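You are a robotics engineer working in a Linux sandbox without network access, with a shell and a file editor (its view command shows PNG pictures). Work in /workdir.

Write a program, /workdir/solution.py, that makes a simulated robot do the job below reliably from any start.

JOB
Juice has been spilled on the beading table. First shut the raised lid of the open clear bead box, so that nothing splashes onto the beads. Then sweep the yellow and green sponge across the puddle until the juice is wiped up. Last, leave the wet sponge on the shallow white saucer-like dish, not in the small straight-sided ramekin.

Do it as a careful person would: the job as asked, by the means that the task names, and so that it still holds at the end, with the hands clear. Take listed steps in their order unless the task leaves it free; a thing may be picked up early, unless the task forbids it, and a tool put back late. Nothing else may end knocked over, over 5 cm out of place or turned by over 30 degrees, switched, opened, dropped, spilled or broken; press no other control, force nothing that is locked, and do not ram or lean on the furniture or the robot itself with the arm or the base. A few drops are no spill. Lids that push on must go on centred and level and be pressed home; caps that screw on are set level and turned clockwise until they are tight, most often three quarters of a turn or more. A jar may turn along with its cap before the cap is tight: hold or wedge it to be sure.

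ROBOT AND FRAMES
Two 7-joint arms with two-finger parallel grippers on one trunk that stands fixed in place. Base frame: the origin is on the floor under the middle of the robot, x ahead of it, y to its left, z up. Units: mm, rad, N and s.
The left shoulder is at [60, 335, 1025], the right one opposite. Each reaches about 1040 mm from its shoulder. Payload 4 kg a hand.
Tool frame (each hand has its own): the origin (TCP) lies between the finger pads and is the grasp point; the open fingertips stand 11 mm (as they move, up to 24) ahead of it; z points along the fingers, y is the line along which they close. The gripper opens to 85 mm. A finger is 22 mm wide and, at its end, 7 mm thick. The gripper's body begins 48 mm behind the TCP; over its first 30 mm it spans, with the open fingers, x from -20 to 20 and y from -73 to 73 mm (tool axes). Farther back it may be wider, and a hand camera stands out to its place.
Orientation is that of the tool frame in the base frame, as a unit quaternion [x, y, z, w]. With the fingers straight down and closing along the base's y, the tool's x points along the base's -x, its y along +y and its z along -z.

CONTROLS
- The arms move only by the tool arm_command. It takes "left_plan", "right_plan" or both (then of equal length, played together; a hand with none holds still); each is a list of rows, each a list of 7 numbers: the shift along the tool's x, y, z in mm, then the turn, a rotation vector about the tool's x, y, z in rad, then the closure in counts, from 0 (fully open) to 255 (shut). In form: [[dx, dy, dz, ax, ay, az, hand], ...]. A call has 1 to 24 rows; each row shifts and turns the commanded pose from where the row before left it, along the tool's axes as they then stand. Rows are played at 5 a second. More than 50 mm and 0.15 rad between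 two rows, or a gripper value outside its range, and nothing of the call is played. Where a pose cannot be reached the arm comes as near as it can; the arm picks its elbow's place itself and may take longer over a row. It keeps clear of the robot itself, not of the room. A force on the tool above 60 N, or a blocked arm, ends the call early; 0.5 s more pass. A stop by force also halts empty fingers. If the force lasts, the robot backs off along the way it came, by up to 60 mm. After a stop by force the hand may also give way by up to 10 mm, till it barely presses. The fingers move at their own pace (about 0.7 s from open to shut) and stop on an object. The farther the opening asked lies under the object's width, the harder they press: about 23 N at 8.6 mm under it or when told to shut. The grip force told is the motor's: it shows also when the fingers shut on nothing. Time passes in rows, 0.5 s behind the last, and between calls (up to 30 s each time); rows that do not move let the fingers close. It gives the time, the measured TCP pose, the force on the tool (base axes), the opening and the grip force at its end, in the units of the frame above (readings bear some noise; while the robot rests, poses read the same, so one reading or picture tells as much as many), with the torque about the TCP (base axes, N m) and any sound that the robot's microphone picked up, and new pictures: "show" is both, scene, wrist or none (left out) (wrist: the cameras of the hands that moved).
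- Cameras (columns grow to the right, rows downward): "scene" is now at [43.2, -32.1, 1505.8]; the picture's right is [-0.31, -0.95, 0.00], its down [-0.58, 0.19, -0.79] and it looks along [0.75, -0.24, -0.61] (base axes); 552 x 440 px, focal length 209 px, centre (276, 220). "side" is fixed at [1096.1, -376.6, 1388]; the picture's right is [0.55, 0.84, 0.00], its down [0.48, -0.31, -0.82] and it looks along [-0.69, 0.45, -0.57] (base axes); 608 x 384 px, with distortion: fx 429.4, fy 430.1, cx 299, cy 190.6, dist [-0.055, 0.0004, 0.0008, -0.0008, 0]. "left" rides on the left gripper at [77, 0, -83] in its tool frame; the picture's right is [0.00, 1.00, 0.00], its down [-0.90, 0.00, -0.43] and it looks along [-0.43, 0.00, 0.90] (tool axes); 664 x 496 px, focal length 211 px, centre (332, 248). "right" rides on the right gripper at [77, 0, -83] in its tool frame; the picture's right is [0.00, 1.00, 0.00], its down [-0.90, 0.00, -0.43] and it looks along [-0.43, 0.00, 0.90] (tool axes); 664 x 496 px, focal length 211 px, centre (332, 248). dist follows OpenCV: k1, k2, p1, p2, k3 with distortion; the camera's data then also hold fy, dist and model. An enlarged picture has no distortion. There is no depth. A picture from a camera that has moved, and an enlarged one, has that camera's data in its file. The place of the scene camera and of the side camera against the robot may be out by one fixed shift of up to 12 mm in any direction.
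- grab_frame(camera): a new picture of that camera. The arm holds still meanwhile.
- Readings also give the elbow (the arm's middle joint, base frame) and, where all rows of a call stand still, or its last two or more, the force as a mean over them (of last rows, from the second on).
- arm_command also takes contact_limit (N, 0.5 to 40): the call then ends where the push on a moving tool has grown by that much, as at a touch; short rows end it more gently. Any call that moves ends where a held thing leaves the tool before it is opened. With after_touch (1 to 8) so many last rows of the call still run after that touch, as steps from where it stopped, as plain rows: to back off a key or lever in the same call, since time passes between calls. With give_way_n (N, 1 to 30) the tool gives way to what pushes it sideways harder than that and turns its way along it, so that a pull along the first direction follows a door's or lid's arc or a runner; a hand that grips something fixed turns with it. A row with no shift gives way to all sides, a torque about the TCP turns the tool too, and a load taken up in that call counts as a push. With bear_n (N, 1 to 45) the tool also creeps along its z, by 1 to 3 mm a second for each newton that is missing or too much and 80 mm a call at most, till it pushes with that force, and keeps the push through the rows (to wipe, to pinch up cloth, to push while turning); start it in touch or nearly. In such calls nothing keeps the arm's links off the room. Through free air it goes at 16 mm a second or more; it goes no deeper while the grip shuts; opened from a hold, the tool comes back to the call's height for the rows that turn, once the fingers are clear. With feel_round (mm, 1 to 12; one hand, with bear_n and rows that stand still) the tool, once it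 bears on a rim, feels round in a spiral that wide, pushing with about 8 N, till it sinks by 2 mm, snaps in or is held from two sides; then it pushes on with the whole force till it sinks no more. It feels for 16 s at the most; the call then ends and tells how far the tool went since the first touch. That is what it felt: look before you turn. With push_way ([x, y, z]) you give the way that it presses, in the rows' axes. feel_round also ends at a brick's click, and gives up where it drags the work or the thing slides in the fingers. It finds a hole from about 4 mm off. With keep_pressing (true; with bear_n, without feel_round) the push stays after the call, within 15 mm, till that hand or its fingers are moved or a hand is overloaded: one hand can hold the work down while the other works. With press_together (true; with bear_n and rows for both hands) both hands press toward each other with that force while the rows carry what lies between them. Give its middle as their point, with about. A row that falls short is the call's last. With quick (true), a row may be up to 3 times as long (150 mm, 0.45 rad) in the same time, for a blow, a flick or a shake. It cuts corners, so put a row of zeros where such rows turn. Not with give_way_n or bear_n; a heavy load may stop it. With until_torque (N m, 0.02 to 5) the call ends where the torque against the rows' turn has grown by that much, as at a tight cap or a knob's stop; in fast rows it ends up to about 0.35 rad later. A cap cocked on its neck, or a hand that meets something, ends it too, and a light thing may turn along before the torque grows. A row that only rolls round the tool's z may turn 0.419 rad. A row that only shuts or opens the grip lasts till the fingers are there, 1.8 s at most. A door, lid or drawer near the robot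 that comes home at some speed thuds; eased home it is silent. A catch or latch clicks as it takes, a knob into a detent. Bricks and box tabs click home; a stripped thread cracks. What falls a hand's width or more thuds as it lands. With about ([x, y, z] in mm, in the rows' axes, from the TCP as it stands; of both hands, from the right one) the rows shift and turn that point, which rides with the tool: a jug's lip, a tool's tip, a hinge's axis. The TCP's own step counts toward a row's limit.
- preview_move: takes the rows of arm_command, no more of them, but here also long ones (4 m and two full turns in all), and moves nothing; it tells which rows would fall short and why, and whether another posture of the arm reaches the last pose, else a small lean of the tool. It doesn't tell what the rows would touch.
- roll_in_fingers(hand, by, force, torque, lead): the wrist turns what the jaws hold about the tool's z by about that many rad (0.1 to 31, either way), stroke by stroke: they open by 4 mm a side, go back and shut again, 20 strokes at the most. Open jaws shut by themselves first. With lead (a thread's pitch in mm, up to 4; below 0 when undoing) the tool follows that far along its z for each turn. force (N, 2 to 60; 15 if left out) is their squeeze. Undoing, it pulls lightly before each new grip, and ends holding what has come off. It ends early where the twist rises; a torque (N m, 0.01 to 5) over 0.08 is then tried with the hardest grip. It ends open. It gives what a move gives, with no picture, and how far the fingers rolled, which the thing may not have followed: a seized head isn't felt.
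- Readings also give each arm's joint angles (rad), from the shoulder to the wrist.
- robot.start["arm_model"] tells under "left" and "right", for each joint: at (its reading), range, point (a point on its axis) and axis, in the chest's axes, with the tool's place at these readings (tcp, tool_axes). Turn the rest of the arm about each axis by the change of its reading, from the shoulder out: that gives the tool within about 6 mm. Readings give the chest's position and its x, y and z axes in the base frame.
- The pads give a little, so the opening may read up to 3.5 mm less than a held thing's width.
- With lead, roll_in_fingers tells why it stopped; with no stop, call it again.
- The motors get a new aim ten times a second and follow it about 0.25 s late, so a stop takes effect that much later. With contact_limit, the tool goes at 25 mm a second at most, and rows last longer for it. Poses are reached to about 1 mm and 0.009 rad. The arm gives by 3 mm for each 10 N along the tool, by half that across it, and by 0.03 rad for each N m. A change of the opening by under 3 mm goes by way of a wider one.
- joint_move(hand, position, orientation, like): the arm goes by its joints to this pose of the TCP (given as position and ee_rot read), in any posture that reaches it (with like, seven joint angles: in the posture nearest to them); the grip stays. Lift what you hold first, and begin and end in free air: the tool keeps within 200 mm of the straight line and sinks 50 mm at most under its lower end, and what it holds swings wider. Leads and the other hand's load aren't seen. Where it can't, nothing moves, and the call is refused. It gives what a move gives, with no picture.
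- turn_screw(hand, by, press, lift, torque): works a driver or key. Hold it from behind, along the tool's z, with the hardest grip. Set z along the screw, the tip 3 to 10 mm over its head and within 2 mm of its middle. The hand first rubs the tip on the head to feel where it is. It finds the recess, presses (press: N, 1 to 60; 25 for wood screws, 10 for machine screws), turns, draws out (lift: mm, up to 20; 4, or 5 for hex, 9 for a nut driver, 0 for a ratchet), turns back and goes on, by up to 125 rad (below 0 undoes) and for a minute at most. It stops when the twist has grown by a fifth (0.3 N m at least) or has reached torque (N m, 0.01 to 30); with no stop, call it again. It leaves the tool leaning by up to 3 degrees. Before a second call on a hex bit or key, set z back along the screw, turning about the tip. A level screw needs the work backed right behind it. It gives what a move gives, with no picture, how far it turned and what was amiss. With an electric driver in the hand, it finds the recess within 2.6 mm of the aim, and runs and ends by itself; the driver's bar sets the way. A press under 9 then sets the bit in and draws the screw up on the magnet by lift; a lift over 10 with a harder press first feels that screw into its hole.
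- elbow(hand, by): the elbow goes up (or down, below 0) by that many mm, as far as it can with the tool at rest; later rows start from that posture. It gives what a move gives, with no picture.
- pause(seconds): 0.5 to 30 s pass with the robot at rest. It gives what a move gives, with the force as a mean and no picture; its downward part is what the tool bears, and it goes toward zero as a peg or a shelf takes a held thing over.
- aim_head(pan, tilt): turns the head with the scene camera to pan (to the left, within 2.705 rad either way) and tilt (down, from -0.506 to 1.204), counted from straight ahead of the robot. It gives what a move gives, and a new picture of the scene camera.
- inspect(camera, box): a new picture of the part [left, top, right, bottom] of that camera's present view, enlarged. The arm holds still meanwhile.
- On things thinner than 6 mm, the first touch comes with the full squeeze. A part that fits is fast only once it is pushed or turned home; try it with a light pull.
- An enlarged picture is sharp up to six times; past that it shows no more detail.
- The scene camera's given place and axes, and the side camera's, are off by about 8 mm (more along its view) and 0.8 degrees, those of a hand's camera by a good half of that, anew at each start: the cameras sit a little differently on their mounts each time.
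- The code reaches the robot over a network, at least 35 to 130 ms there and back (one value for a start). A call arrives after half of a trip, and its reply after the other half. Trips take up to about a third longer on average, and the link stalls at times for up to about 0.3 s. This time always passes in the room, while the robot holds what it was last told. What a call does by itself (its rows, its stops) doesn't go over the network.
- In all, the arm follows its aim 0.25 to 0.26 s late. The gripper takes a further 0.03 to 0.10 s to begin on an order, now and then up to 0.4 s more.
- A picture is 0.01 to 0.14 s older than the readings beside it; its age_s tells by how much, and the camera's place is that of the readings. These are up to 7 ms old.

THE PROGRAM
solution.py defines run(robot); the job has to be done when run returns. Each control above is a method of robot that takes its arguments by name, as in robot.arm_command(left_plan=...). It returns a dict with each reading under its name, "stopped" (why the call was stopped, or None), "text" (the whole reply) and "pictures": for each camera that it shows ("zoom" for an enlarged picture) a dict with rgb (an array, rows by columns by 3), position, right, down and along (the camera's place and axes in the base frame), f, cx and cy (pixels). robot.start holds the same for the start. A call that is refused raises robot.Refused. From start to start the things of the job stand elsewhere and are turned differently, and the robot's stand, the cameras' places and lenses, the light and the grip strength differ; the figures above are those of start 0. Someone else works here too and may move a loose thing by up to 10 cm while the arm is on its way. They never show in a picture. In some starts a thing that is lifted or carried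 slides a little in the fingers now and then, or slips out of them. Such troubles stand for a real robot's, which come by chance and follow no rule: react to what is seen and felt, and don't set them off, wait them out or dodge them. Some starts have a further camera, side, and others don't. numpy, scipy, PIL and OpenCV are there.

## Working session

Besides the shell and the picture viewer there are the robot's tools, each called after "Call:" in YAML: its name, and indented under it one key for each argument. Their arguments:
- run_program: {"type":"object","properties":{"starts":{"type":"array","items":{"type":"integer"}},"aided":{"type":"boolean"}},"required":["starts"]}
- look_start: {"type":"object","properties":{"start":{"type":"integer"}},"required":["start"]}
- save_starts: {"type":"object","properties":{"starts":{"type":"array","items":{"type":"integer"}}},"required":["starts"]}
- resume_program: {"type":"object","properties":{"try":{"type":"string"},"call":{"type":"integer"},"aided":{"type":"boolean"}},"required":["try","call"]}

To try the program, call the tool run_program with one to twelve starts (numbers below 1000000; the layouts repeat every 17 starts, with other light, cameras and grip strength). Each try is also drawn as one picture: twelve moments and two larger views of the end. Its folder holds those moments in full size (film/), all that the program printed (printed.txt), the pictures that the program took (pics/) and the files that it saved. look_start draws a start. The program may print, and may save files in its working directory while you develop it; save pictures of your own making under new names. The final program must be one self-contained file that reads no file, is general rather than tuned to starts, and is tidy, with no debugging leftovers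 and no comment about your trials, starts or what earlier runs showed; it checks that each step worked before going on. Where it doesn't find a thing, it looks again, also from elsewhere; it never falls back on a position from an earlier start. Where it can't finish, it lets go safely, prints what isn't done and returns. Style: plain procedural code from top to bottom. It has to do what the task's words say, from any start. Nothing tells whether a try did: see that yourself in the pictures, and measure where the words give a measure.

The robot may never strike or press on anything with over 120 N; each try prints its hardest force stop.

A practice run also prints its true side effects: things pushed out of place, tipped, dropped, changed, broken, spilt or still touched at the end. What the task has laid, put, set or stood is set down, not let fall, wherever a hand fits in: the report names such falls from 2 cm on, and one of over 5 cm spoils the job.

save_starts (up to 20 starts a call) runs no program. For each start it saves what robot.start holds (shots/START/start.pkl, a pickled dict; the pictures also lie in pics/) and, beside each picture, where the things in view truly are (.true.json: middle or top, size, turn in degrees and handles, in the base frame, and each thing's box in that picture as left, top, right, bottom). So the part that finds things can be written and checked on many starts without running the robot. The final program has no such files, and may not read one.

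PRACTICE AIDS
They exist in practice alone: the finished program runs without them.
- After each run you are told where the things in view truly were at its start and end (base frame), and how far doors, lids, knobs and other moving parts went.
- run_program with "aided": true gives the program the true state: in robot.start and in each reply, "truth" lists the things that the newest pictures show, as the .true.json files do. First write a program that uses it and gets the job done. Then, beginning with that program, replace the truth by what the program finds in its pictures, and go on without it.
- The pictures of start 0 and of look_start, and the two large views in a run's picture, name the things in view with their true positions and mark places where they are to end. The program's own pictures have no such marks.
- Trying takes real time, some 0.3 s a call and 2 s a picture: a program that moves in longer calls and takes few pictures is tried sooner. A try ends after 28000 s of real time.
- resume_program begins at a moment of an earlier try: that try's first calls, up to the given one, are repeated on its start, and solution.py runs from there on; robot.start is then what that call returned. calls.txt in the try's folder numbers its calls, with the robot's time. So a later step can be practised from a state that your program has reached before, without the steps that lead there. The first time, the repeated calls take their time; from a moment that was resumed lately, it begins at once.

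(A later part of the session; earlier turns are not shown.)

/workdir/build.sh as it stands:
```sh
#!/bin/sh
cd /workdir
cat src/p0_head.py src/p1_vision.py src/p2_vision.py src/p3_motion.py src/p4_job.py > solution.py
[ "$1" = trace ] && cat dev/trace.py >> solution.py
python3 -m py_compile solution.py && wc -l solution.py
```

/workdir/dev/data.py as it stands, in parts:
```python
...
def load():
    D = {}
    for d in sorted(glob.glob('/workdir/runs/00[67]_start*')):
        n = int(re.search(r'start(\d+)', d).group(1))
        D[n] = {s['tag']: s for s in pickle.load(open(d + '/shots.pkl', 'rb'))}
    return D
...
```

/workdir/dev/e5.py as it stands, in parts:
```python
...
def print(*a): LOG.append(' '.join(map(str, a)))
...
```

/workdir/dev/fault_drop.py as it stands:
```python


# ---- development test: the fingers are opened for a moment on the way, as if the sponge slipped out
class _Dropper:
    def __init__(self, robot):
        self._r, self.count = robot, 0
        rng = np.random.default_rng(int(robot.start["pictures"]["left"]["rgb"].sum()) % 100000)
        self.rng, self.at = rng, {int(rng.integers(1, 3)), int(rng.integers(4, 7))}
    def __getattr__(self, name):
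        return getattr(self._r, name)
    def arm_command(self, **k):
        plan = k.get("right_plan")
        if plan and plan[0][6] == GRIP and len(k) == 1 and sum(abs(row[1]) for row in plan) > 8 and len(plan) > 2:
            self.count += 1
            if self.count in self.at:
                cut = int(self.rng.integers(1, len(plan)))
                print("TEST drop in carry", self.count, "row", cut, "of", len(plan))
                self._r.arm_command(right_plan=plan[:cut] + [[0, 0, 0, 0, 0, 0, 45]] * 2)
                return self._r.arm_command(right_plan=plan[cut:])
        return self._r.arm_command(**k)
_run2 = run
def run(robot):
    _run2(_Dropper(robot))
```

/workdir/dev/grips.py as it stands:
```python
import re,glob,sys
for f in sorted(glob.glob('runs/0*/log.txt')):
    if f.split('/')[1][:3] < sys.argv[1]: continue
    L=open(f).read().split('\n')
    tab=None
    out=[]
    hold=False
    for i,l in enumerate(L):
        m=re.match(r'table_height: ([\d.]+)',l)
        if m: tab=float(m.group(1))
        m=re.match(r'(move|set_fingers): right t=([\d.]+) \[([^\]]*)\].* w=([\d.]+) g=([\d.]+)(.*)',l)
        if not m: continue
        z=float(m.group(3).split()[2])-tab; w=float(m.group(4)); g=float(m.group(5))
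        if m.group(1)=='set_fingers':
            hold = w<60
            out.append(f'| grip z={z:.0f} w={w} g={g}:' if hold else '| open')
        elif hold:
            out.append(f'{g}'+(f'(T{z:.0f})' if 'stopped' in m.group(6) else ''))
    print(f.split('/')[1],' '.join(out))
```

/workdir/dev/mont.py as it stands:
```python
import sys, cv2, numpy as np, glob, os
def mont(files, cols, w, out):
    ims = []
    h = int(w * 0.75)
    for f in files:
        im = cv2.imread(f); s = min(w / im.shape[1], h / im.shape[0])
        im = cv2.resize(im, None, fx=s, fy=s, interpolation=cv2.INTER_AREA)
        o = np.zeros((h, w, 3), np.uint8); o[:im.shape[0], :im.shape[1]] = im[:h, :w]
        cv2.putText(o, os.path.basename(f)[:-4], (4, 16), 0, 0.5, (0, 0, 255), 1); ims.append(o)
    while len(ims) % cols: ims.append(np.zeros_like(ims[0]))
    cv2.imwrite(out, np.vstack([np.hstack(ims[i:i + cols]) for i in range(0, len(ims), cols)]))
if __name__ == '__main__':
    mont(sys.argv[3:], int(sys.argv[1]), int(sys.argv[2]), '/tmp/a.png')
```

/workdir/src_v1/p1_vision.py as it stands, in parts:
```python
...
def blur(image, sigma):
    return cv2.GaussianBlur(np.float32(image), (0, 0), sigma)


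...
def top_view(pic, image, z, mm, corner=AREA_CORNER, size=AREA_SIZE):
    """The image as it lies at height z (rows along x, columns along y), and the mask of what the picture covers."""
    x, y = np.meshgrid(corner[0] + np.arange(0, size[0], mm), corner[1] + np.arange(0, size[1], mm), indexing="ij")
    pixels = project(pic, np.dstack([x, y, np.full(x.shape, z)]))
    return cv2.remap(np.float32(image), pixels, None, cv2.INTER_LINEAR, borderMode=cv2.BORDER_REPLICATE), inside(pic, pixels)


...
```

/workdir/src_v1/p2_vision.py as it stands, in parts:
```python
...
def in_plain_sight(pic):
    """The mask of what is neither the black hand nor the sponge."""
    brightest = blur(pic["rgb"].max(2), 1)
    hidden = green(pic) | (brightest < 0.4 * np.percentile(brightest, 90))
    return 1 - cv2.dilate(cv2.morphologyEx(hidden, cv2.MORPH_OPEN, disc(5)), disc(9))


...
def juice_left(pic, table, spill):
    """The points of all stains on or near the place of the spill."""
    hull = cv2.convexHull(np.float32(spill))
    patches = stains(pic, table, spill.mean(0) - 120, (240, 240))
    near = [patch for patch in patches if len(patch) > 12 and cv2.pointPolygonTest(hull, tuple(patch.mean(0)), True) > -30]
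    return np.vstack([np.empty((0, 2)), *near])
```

Call:
run_program:
  starts: [12,3,10,15]
  aided: true

```text
start 12: the program ran to its end; ended at 184 s after 96 calls; force stops 0; side effects: none; picture: runs/014_start12/film.png
truly, at the start (base frame, mm): far bead box lid middle [821.0, 105.0, 864.0], turned to 100.0 degrees (shut 0.0, open 115.0); sponge middle [631.0, 57.0, 756.0]; repair dish middle [584.0, -203.0, 752.0], turned -92.0 degrees
truly, at the end (base frame, mm): far bead box lid middle [823.0, 210.0, 778.0], turned to -0.0 degrees (shut 0.0, open 115.0); sponge middle [582.0, -204.0, 779.0]; repair dish middle [584.0, -203.0, 752.0], turned -92.0 degrees
truly, parts that move: far bead box lid turns from 0 (shut) to 115 (open) degrees: 100 at the start, -0 to 100 on the way, -0 at the end; near bead box lid turns from 0 (shut) to 115 (open) degrees: -0 at the start, -0 to -0 on the way, -0 at the end
TEST get_ready [-0.742, 0.257, -1.272, 1.569, 0.246, 1.497, 2.601] -> [-0.087, 0.258, -0.016, 1.255, 0.002, 1.63, 0.073] 15.8
TEST box off by [36.4 19.3  0. ]
shut_lid: the box is not where it was
TEST get_ready [0.901, 0.494, 0.447, 1.799, 1.079, 0.323, -1.482] -> [-0.098, 0.262, -0.033, 1.253, 0.01, 1.632, 0.068] 8.699999999999996
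TEST lid_is_down False [0.866, 0.546, 1.37, 1.489, 2.431, -1.232, -2.616]
shut_lid: the lid is still up
TEST lid_is_down False [0.881, 0.56, 1.396, 1.496, 2.417, -1.23, -2.611]
shut_lid: it found no way there; nothing moved
TEST lid_is_down False [0.876, 0.56, 1.396, 1.487, 2.416, -1.246, -2.611]
TEST get_ready [0.876, 0.56, 1.396, 1.487, 2.416, -1.246, -2.611] -> [-0.056, 0.253, 0.023, 1.262, -0.002, 1.621, 0.082] 15.599999999999994
TEST lid_is_down True [0.867, 0.602, 1.276, 1.356, 2.443, -1.258, -2.789]
TEST sponge off by [-69.8 -14.7   0. ] dish off by [76.7 34.3  0. ]

start 3: the program ran to its end; ended at 167 s after 88 calls; force stops 0; side effects: none; picture: runs/014_start3/film.png
truly, at the start (base frame, mm): far bead box lid middle [871.0, 55.0, 864.0], turned to 100.0 degrees (shut 0.0, open 115.0); sponge middle [633.0, 68.0, 756.0]; repair dish middle [678.0, -272.0, 752.0], turned 105.0 degrees
truly, at the end (base frame, mm): far bead box lid middle [871.0, 158.0, 778.0], turned to -0.0 degrees (shut 0.0, open 115.0); sponge middle [676.0, -272.0, 779.0]; repair dish middle [678.0, -272.0, 752.0], turned 105.0 degrees; short bracelet bar middle [652.0, 602.0, 803.0], turned -142.0 degrees; bracelet price sign middle [662.0, 598.0, 804.0], turned -142.0 degrees
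truly, parts that move: far bead box lid turns from 0 (shut) to 115 (open) degrees: 100 at the start, -0 to 100 on the way, -0 at the end; near bead box lid turns from 0 (shut) to 115 (open) degrees: -0 at the start, -0 to -0 on the way, -0 at the end
TEST get_ready [0.456, -0.005, -0.044, 1.433, 0.0, 1.714, 2.641] -> [-0.038, 0.255, 0.051, 1.26, -0.01, 1.627, 0.084] 16.1
TEST box off by [  9.8 -45.5   0. ]
shut_lid: the box is not where it was
TEST get_ready [0.949, 0.654, 0.347, 1.482, 0.822, 0.536, -1.309] -> [-0.058, 0.255, 0.021, 1.26, -0.005, 1.623, 0.08] 7.899999999999999
TEST lid_is_down False [-0.202, 0.494, -0.595, 1.244, 0.407, 1.154, -0.4]
shut_lid: the lid is still up
TEST lid_is_down False [-0.206, 0.492, -0.6, 1.253, 0.407, 1.15, -0.403]
TEST get_ready [-0.206, 0.492, -0.6, 1.253, 0.407, 1.15, -0.403] -> [-0.066, 0.258, 0.014, 1.257, -0.005, 1.628, 0.077] 6.299999999999997
TEST lid_is_down True [0.749, 0.656, 1.035, 1.14, 2.532, -1.267, -2.978]
TEST sponge off by [-19.3  74.    0. ] dish off by [  0.3 -98.4   0. ]

start 10: the program ran to its end; ended at 174 s after 88 calls; force stops 0; side effects: none; picture: runs/014_start10/film.png
truly, at the start (base frame, mm): far bead box lid middle [821.0, 55.0, 864.0], turned to 100.0 degrees (shut 0.0, open 115.0); sponge middle [547.0, 158.0, 756.0]; repair dish middle [586.0, -217.0, 752.0], turned -116.0 degrees; aqua bead middle [686.0, 285.0, 749.0], turned 71.0 degrees; aqua bead middle [673.0, 326.0, 749.0], turned -109.0 degrees; aqua bead middle [685.0, 312.0, 749.0], turned 0.0 degrees
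truly, at the end (base frame, mm): far bead box lid middle [823.0, 160.0, 778.0], turned to -0.0 degrees (shut 0.0, open 115.0); sponge middle [586.0, -214.0, 779.0]; repair dish middle [586.0, -217.0, 752.0], turned -116.0 degrees; short bracelet bar middle [602.0, 602.0, 803.0], turned -142.0 degrees; bracelet price sign middle [612.0, 598.0, 804.0], turned -142.0 degrees; aqua bead middle [673.0, 326.0, 749.0], turned -109.0 degrees; aqua bead middle [687.0, 328.0, 749.0], turned 172.0 degrees; aqua bead middle [685.0, 312.0, 749.0], turned 0.0 degrees; aqua bead middle [685.0, 297.0, 749.0], turned -35.0 degrees; aqua bead middle [686.0, 285.0, 749.0], turned 71.0 degrees
truly, parts that move: far bead box lid turns from 0 (shut) to 115 (open) degrees: 100 at the start, -0 to 100 on the way, -0 at the end; near bead box lid turns from 0 (shut) to 115 (open) degrees: -0 at the start, -0 to -0 on the way, -0 at the end
TEST get_ready [-0.005, 0.241, -0.525, 1.478, 0.12, 1.452, 2.621] -> [-0.054, 0.258, 0.03, 1.255, -0.009, 1.63, 0.084] 16.0
TEST box off by [ -6.5 -36.5   0. ]
shut_lid: the box is not where it was
TEST get_ready [1.204, 0.595, 0.578, 1.681, 0.815, 0.466, -1.419] -> [-0.051, 0.26, 0.035, 1.255, -0.009, 1.628, 0.08] 9.600000000000001
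TEST lid_is_down False [-0.305, 0.38, -0.691, 1.435, 0.386, 1.089, -0.433]
shut_lid: the lid is still up
TEST lid_is_down False [-0.291, 0.384, -0.681, 1.424, 0.386, 1.101, -0.442]
TEST get_ready [-0.291, 0.384, -0.681, 1.424, 0.386, 1.101, -0.442] -> [-0.068, 0.258, 0.005, 1.257, 0.002, 1.627, 0.077] 6.299999999999997
TEST lid_is_down True [0.988, 0.686, 1.4, 1.33, 2.361, -1.312, -2.834]
TEST sponge off by [-77.6  19.8   0. ] dish off by [-30.9  46.4   0. ]

start 15: the program ran to its end; ended at 176 s after 89 calls; force stops 0; side effects: none; picture: runs/014_start15/film.png
truly, at the start (base frame, mm): far bead box lid middle [871.0, 105.0, 864.0], turned to 100.0 degrees (shut 0.0, open 115.0); sponge middle [643.0, 110.0, 756.0]; repair dish middle [652.0, -215.0, 752.0], turned 176.0 degrees
truly, at the end (base frame, mm): far bead box lid middle [873.0, 210.0, 778.0], turned to -0.0 degrees (shut 0.0, open 115.0); sponge middle [650.0, -216.0, 779.0]; repair dish middle [652.0, -215.0, 752.0], turned 176.0 degrees
truly, parts that move: far bead box lid turns from 0 (shut) to 115 (open) degrees: 100 at the start, -0 to 100 on the way, -0 at the end; near bead box lid turns from 0 (shut) to 115 (open) degrees: -0 at the start, -0 to -0 on the way, -0 at the end; tool drawer slides from 0 (shut) to 340 (open) mm: 0 at the start, 0 to 0 on the way, 0 at the end
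TEST get_ready [-0.115, 0.293, -0.387, 1.41, 0.11, 1.459, 2.873] -> [-0.035, 0.257, 0.058, 1.257, -0.016, 1.63, 0.091] 16.8
TEST box off by [-32.   -4.8   0. ]
shut_lid: the box is not where it was
TEST get_ready [1.049, 0.504, 0.548, 1.819, 1.009, 0.339, -1.487] -> [-0.082, 0.258, -0.01, 1.258, 0.002, 1.625, 0.079] 8.499999999999996
TEST lid_is_down False [-0.372, 0.504, -0.707, 1.271, 0.435, 1.148, -0.33]
shut_lid: the lid is still up
TEST lid_is_down False [-0.377, 0.501, -0.707, 1.279, 0.433, 1.14, -0.328]
TEST get_ready [-0.377, 0.501, -0.707, 1.279, 0.433, 1.14, -0.328] -> [-0.063, 0.26, 0.012, 1.253, 0.0, 1.634, 0.077] 6.699999999999989
TEST lid_is_down True [0.614, 0.59, 0.902, 1.176, 2.618, -1.227, -2.941]
TEST sponge off by [51.1 12.6  0. ] dish off by [ 86.2 -40.1   0. ]
```

```bash
cd /workdir && ./build.sh trace && cat dev/fault_drop.py >> solution.py
```

```text
772 solution.py
```

Call:
run_program:
  starts: [0,1,2,4,6,8,11,13]
  aided: true

```text
start 0: the program ran to its end; ended at 153 s after 88 calls; force stops 0; side effects: none; picture: runs/015_start0/film.png
truly, at the start (base frame, mm): far bead box lid middle [771.0, 5.0, 864.0], turned to 100.0 degrees (shut 0.0, open 115.0); sponge middle [666.0, -31.0, 756.0]; repair dish middle [537.0, -231.0, 752.0], turned 115.0 degrees
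truly, at the end (base frame, mm): far bead box lid middle [772.0, 109.0, 778.0], turned to -0.0 degrees (shut 0.0, open 115.0); sponge middle [553.0, -231.0, 777.0]; repair dish middle [561.0, -230.0, 752.0], turned 115.0 degrees; short bracelet bar middle [552.0, 552.0, 803.0], turned -142.0 degrees; bracelet price sign middle [562.0, 548.0, 804.0], turned -142.0 degrees; blue link middle [686.0, 617.0, 908.0], turned to 0.0 degrees (shut 0.0, open 75.0); blue link middle [650.0, 625.0, 886.0], turned to 0.0 degrees (shut 0.0, open 75.0); aqua bead middle [623.0, 288.0, 749.0], turned -98.0 degrees; aqua bead middle [623.0, 276.0, 749.0], turned -109.0 degrees; blue link middle [723.0, 636.0, 924.0], turned to 0.0 degrees (shut 0.0, open 75.0); navy blue bead middle [642.0, 314.0, 748.0], turned 71.0 degrees; aqua bead middle [637.0, 288.0, 749.0], turned 11.0 degrees; navy blue bead middle [642.0, 303.0, 748.0], turned 159.0 degrees; blue link middle [622.0, 649.0, 857.0], turned to 0.0 degrees (shut 0.0, open 75.0); aqua bead middle [637.0, 278.0, 749.0], turned 172.0 degrees; aqua bead middle [635.0, 262.0, 749.0], turned 0.0 degrees
truly, parts that move: far bead box lid turns from 0 (shut) to 115 (open) degrees: 100 at the start, -0 to 100 on the way, -0 at the end; blue link turns from 0 (shut) to 75 (open) degrees: 0 at the start, 0 to 0 on the way, 0 at the end; blue link turns from 0 (shut) to 75 (open) degrees: 0 at the start, 0 to 0 on the way, 0 at the end; blue link turns from 0 (shut) to 75 (open) degrees: 0 at the start, 0 to 0 on the way, 0 at the end; blue link turns from 0 (shut) to 75 (open) degrees: 0 at the start, 0 to 0 on the way, 0 at the end; near bead box lid turns from 0 (shut) to 115 (open) degrees: -0 at the start, -0 to -0 on the way, -0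 at the end; blue link turns from 0 (shut) to 75 (open) degrees: 0 at the start, 0 to 0 on the way, 0 at the end
TEST drop in carry 1 row 1 of 4
wipe_up: the sponge slips
TEST drop in carry 4 row 6 of 7
leave_on_dish: the sponge slips

start 1: the program ran to its end; ended at 181 s after 95 calls; force stops 0; side effects: none; picture: runs/015_start1/film.png
truly, at the start (base frame, mm): far bead box lid middle [821.0, 105.0, 864.0], turned to 100.0 degrees (shut 0.0, open 115.0); sponge middle [626.0, 64.0, 756.0]; repair dish middle [555.0, -132.0, 752.0], turned 39.0 degrees
truly, at the end (base frame, mm): far bead box lid middle [823.0, 210.0, 778.0], turned to -0.0 degrees (shut 0.0, open 115.0); sponge middle [547.0, -132.0, 779.0]; repair dish middle [549.0, -132.0, 752.0], turned 40.0 degrees
truly, parts that move: far bead box lid turns from 0 (shut) to 115 (open) degrees: 100 at the start, -0 to 100 on the way, -0 at the end; near bead box lid turns from 0 (shut) to 115 (open) degrees: -0 at the start, -0 to -0 on the way, -0 at the end
TEST drop in carry 2 row 4 of 8
wipe_up: the sponge slips
TEST drop in carry 5 row 1 of 8
leave_on_dish: the sponge slips

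start 2: the program ran to its end; ended at 134 s after 68 calls; force stops 0; side effects: none; picture: runs/015_start2/film.png
truly, at the start (base frame, mm): far bead box lid middle [771.0, 55.0, 864.0], turned to 100.0 degrees (shut 0.0, open 115.0); sponge middle [495.0, -80.0, 756.0]; repair dish middle [526.0, -210.0, 752.0], turned -177.0 degrees
truly, at the end (base frame, mm): far bead box lid middle [771.0, 159.0, 778.0], turned to -0.0 degrees (shut 0.0, open 115.0); sponge middle [524.0, -211.0, 779.0]; repair dish middle [526.0, -210.0, 752.0], turned -177.0 degrees; short bracelet bar middle [552.0, 602.0, 803.0], turned -142.0 degrees; aqua bead middle [623.0, 326.0, 749.0], turned -109.0 degrees; bracelet price sign middle [562.0, 598.0, 804.0], turned -142.0 degrees; silver link middle [848.0, 556.0, 1078.0], turned to -0.1 degrees (shut 0.0, open 75.0); aqua bead middle [637.0, 328.0, 749.0], turned 172.0 degrees; aqua bead middle [635.0, 312.0, 749.0], turned 0.0 degrees; aqua bead middle [635.0, 297.0, 749.0], turned -35.0 degrees; aqua bead middle [636.0, 285.0, 749.0], turned 71.0 degrees; aqua bead middle [651.0, 325.0, 749.0], turned -108.0 degrees; aqua bead middle [648.0, 296.0, 749.0], turned 44.0 degrees; aqua bead middle [649.0, 271.0, 749.0], turned -119.0 degrees; blue link middle [686.0, 667.0, 908.0], turned to 0.0 degrees (shut 0.0, open 75.0); blue link middle [650.0, 675.0, 886.0], turned to 0.0 degrees (shut 0.0, open 75.0)
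truly, parts that move: far bead box lid turns from 0 (shut) to 115 (open) degrees: 100 at the start, -0 to 100 on the way, -0 at the end; silver link turns from 0 (shut) to 75 (open) degrees: -0.1 at the start, -0.1 to -0.1 on the way, -0.1 at the end; blue link turns from 0 (shut) to 75 (open) degrees: 0 at the start, 0 to 0 on the way, 0 at the end; blue link turns from 0 (shut) to 75 (open) degrees: 0 at the start, 0 to 0 on the way, 0 at the end; near bead box lid turns from 0 (shut) to 115 (open) degrees: -0 at the start, -0 to -0 on the way, -0 at the end; blue link turns from 0 (shut) to 75 (open) degrees: 0 at the start, 0 to 0 on the way, 0 at the end
TEST drop in carry 1 row 8 of 11
wipe_up: the sponge slips

start 4: the program ran to its end; ended at 135 s after 68 calls; force stops 0; side effects: none; picture: runs/015_start4/film.png
truly, at the start (base frame, mm): far bead box lid middle [771.0, 56.0, 864.0], turned to 100.0 degrees (shut 0.0, open 115.0); sponge middle [485.0, 67.0, 756.0]; repair dish middle [628.0, -253.0, 752.0], turned 37.0 degrees
truly, at the end (base frame, mm): far bead box lid middle [771.0, 158.0, 778.0], turned to -0.0 degrees (shut 0.0, open 115.0); sponge middle [626.0, -254.0, 779.0]; repair dish middle [628.0, -253.0, 752.0], turned 37.0 degrees; short bracelet bar middle [552.0, 602.0, 803.0], turned -142.0 degrees; aqua bead middle [623.0, 326.0, 749.0], turned -109.0 degrees; bracelet price sign middle [562.0, 598.0, 804.0], turned -142.0 degrees; aqua bead middle [635.0, 312.0, 749.0], turned 0.0 degrees; aqua bead middle [635.0, 297.0, 749.0], turned -35.0 degrees; aqua bead middle [648.0, 296.0, 749.0], turned 44.0 degrees; silver link middle [839.0, 574.0, 1028.0], turned to 0.0 degrees (shut 0.0, open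 75.0); blue link middle [686.0, 667.0, 908.0], turned to 0.0 degrees (shut 0.0, open 75.0); blue link middle [650.0, 675.0, 886.0], turned to 0.0 degrees (shut 0.0, open 75.0); near bead box lid middle [743.0, 348.0, 778.0], turned to -0.0 degrees (shut 0.0, open 115.0)
truly, parts that move: far bead box lid turns from 0 (shut) to 115 (open) degrees: 100 at the start, -0 to 100 on the way, -0 at the end; silver link turns from 0 (shut) to 75 (open) degrees: 0 at the start, 0 to 0 on the way, 0 at the end; blue link turns from 0 (shut) to 75 (open) degrees: 0 at the start, 0 to 0 on the way, 0 at the end; blue link turns from 0 (shut) to 75 (open) degrees: 0 at the start, 0 to 0 on the way, 0 at the end; near bead box lid turns from 0 (shut) to 115 (open) degrees: -0 at the start, -0 to -0 on the way, -0 at the end
TEST drop in carry 1 row 10 of 22
wipe_up: the sponge slips

start 6: the program ran to its end; ended at 205 s after 110 calls; force stops 0; side effects: none; picture: runs/015_start6/film.png
truly, at the start (base frame, mm): far bead box lid middle [871.0, 5.0, 864.0], turned to 100.0 degrees (shut 0.0, open 115.0); sponge middle [664.0, -62.0, 756.0]; repair dish middle [798.0, -314.0, 752.0], turned 80.0 degrees
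truly, at the end (base frame, mm): far bead box lid middle [873.0, 109.0, 778.0], turned to -0.0 degrees (shut 0.0, open 115.0); sponge middle [795.0, -315.0, 779.0]; repair dish middle [798.0, -314.0, 752.0], turned 80.0 degrees; short bracelet bar middle [652.0, 552.0, 803.0], turned -142.0 degrees; bracelet price sign middle [662.0, 548.0, 804.0], turned -142.0 degrees
truly, parts that move: far bead box lid turns from 0 (shut) to 115 (open) degrees: 100 at the start, -0 to 100 on the way, -0 at the end; near bead box lid turns from 0 (shut) to 115 (open) degrees: -0 at the start, -0 to -0 on the way, -0 at the end
TEST drop in carry 2 row 6 of 8
wipe_up: the sponge slips
TEST drop in carry 4 row 6 of 8
wipe_up: the sponge slips

start 8: the program ran to its end; ended at 134 s after 66 calls; force stops 0; side effects: none; picture: runs/015_start8/film.png
truly, at the start (base frame, mm): far bead box lid middle [821.0, 56.0, 864.0], turned to 100.0 degrees (shut 0.0, open 115.0); sponge middle [544.0, -160.0, 756.0]; repair dish middle [754.0, -255.0, 752.0], turned 90.0 degrees
truly, at the end (base frame, mm): far bead box lid middle [822.0, 160.0, 778.0], turned to -0.0 degrees (shut 0.0, open 115.0); sponge middle [751.0, -254.0, 779.0]; repair dish middle [754.0, -255.0, 752.0], turned 90.0 degrees; short bracelet bar middle [602.0, 602.0, 803.0], turned -142.0 degrees; bracelet price sign middle [612.0, 598.0, 804.0], turned -142.0 degrees; aqua bead middle [685.0, 312.0, 749.0], turned 0.0 degrees; aqua bead middle [685.0, 297.0, 749.0], turned -35.0 degrees; aqua bead middle [686.0, 285.0, 749.0], turned 71.0 degrees
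truly, parts that move: far bead box lid turns from 0 (shut) to 115 (open) degrees: 100 at the start, -0 to 100 on the way, -0 at the end; near bead box lid turns from 0 (shut) to 115 (open) degrees: -0 at the start, -0 to -0 on the way, -0 at the end
TEST drop in carry 1 row 6 of 22
wipe_up: the sponge slips

start 11: the program ran to its end; ended at 161 s after 86 calls; force stops 0; side effects: none; picture: runs/015_start11/film.png
truly, at the start (base frame, mm): far bead box lid middle [771.0, 105.0, 864.0], turned to 100.0 degrees (shut 0.0, open 115.0); sponge middle [597.0, -26.0, 756.0]; repair dish middle [693.0, -222.0, 752.0], turned -79.0 degrees
truly, at the end (base frame, mm): far bead box lid middle [772.0, 209.0, 778.0], turned to -0.0 degrees (shut 0.0, open 115.0); sponge middle [683.0, -229.0, 779.0]; repair dish middle [684.0, -228.0, 752.0], turned -76.0 degrees; short bracelet bar middle [552.0, 652.0, 803.0], turned -142.0 degrees; grey bead middle [670.0, 277.0, 748.0], turned -55.0 degrees; grey bead middle [660.0, 257.0, 748.0], turned 1.0 degrees; grey bead middle [671.0, 257.0, 748.0], turned 37.0 degrees; near bead box lid middle [743.0, 398.0, 778.0], turned to -0.0 degrees (shut 0.0, open 115.0)
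truly, parts that move: far bead box lid turns from 0 (shut) to 115 (open) degrees: 100 at the start, -0 to 100 on the way, -0 at the end; near bead box lid turns from 0 (shut) to 115 (open) degrees: -0 at the start, -0 to -0 on the way, -0 at the end; tool drawer slides from 0 (shut) to 340 (open) mm: 0 at the start, 0 to 0 on the way, 0 at the end
TEST drop in carry 1 row 2 of 17
wipe_up: the sponge slips
TEST drop in carry 4 row 2 of 10
leave_on_dish: the sponge slips

start 13: the program ran to its end; ended at 180 s after 99 calls; force stops 0; side effects: repair dish was pushed out of place; picture: runs/015_start13/film.png
truly, at the start (base frame, mm): far bead box lid middle [871.0, 5.0, 864.0], turned to 100.0 degrees (shut 0.0, open 115.0); sponge middle [627.0, 17.0, 756.0]; repair dish middle [651.0, -255.0, 752.0], turned -155.0 degrees
truly, at the end (base frame, mm): far bead box lid middle [872.0, 110.0, 778.0], turned to -0.0 degrees (shut 0.0, open 115.0); sponge middle [654.0, -246.0, 778.0]; repair dish middle [658.0, -245.0, 752.0], turned -122.0 degrees; short bracelet bar middle [652.0, 552.0, 803.0], turned -142.0 degrees; bracelet price sign middle [662.0, 548.0, 804.0], turned -142.0 degrees
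truly, parts that move: far bead box lid turns from 0 (shut) to 115 (open) degrees: 100 at the start, -0 to 100 on the way, -0 at the end; near bead box lid turns from 0 (shut) to 115 (open) degrees: -0 at the start, -0 to -0 on the way, -0 at the end
TEST drop in carry 1 row 10 of 11
wipe_up: the sponge slips
wipe_up: juice is left on the table
TEST drop in carry 5 row 3 of 7
leave_on_dish: the sponge slips
```

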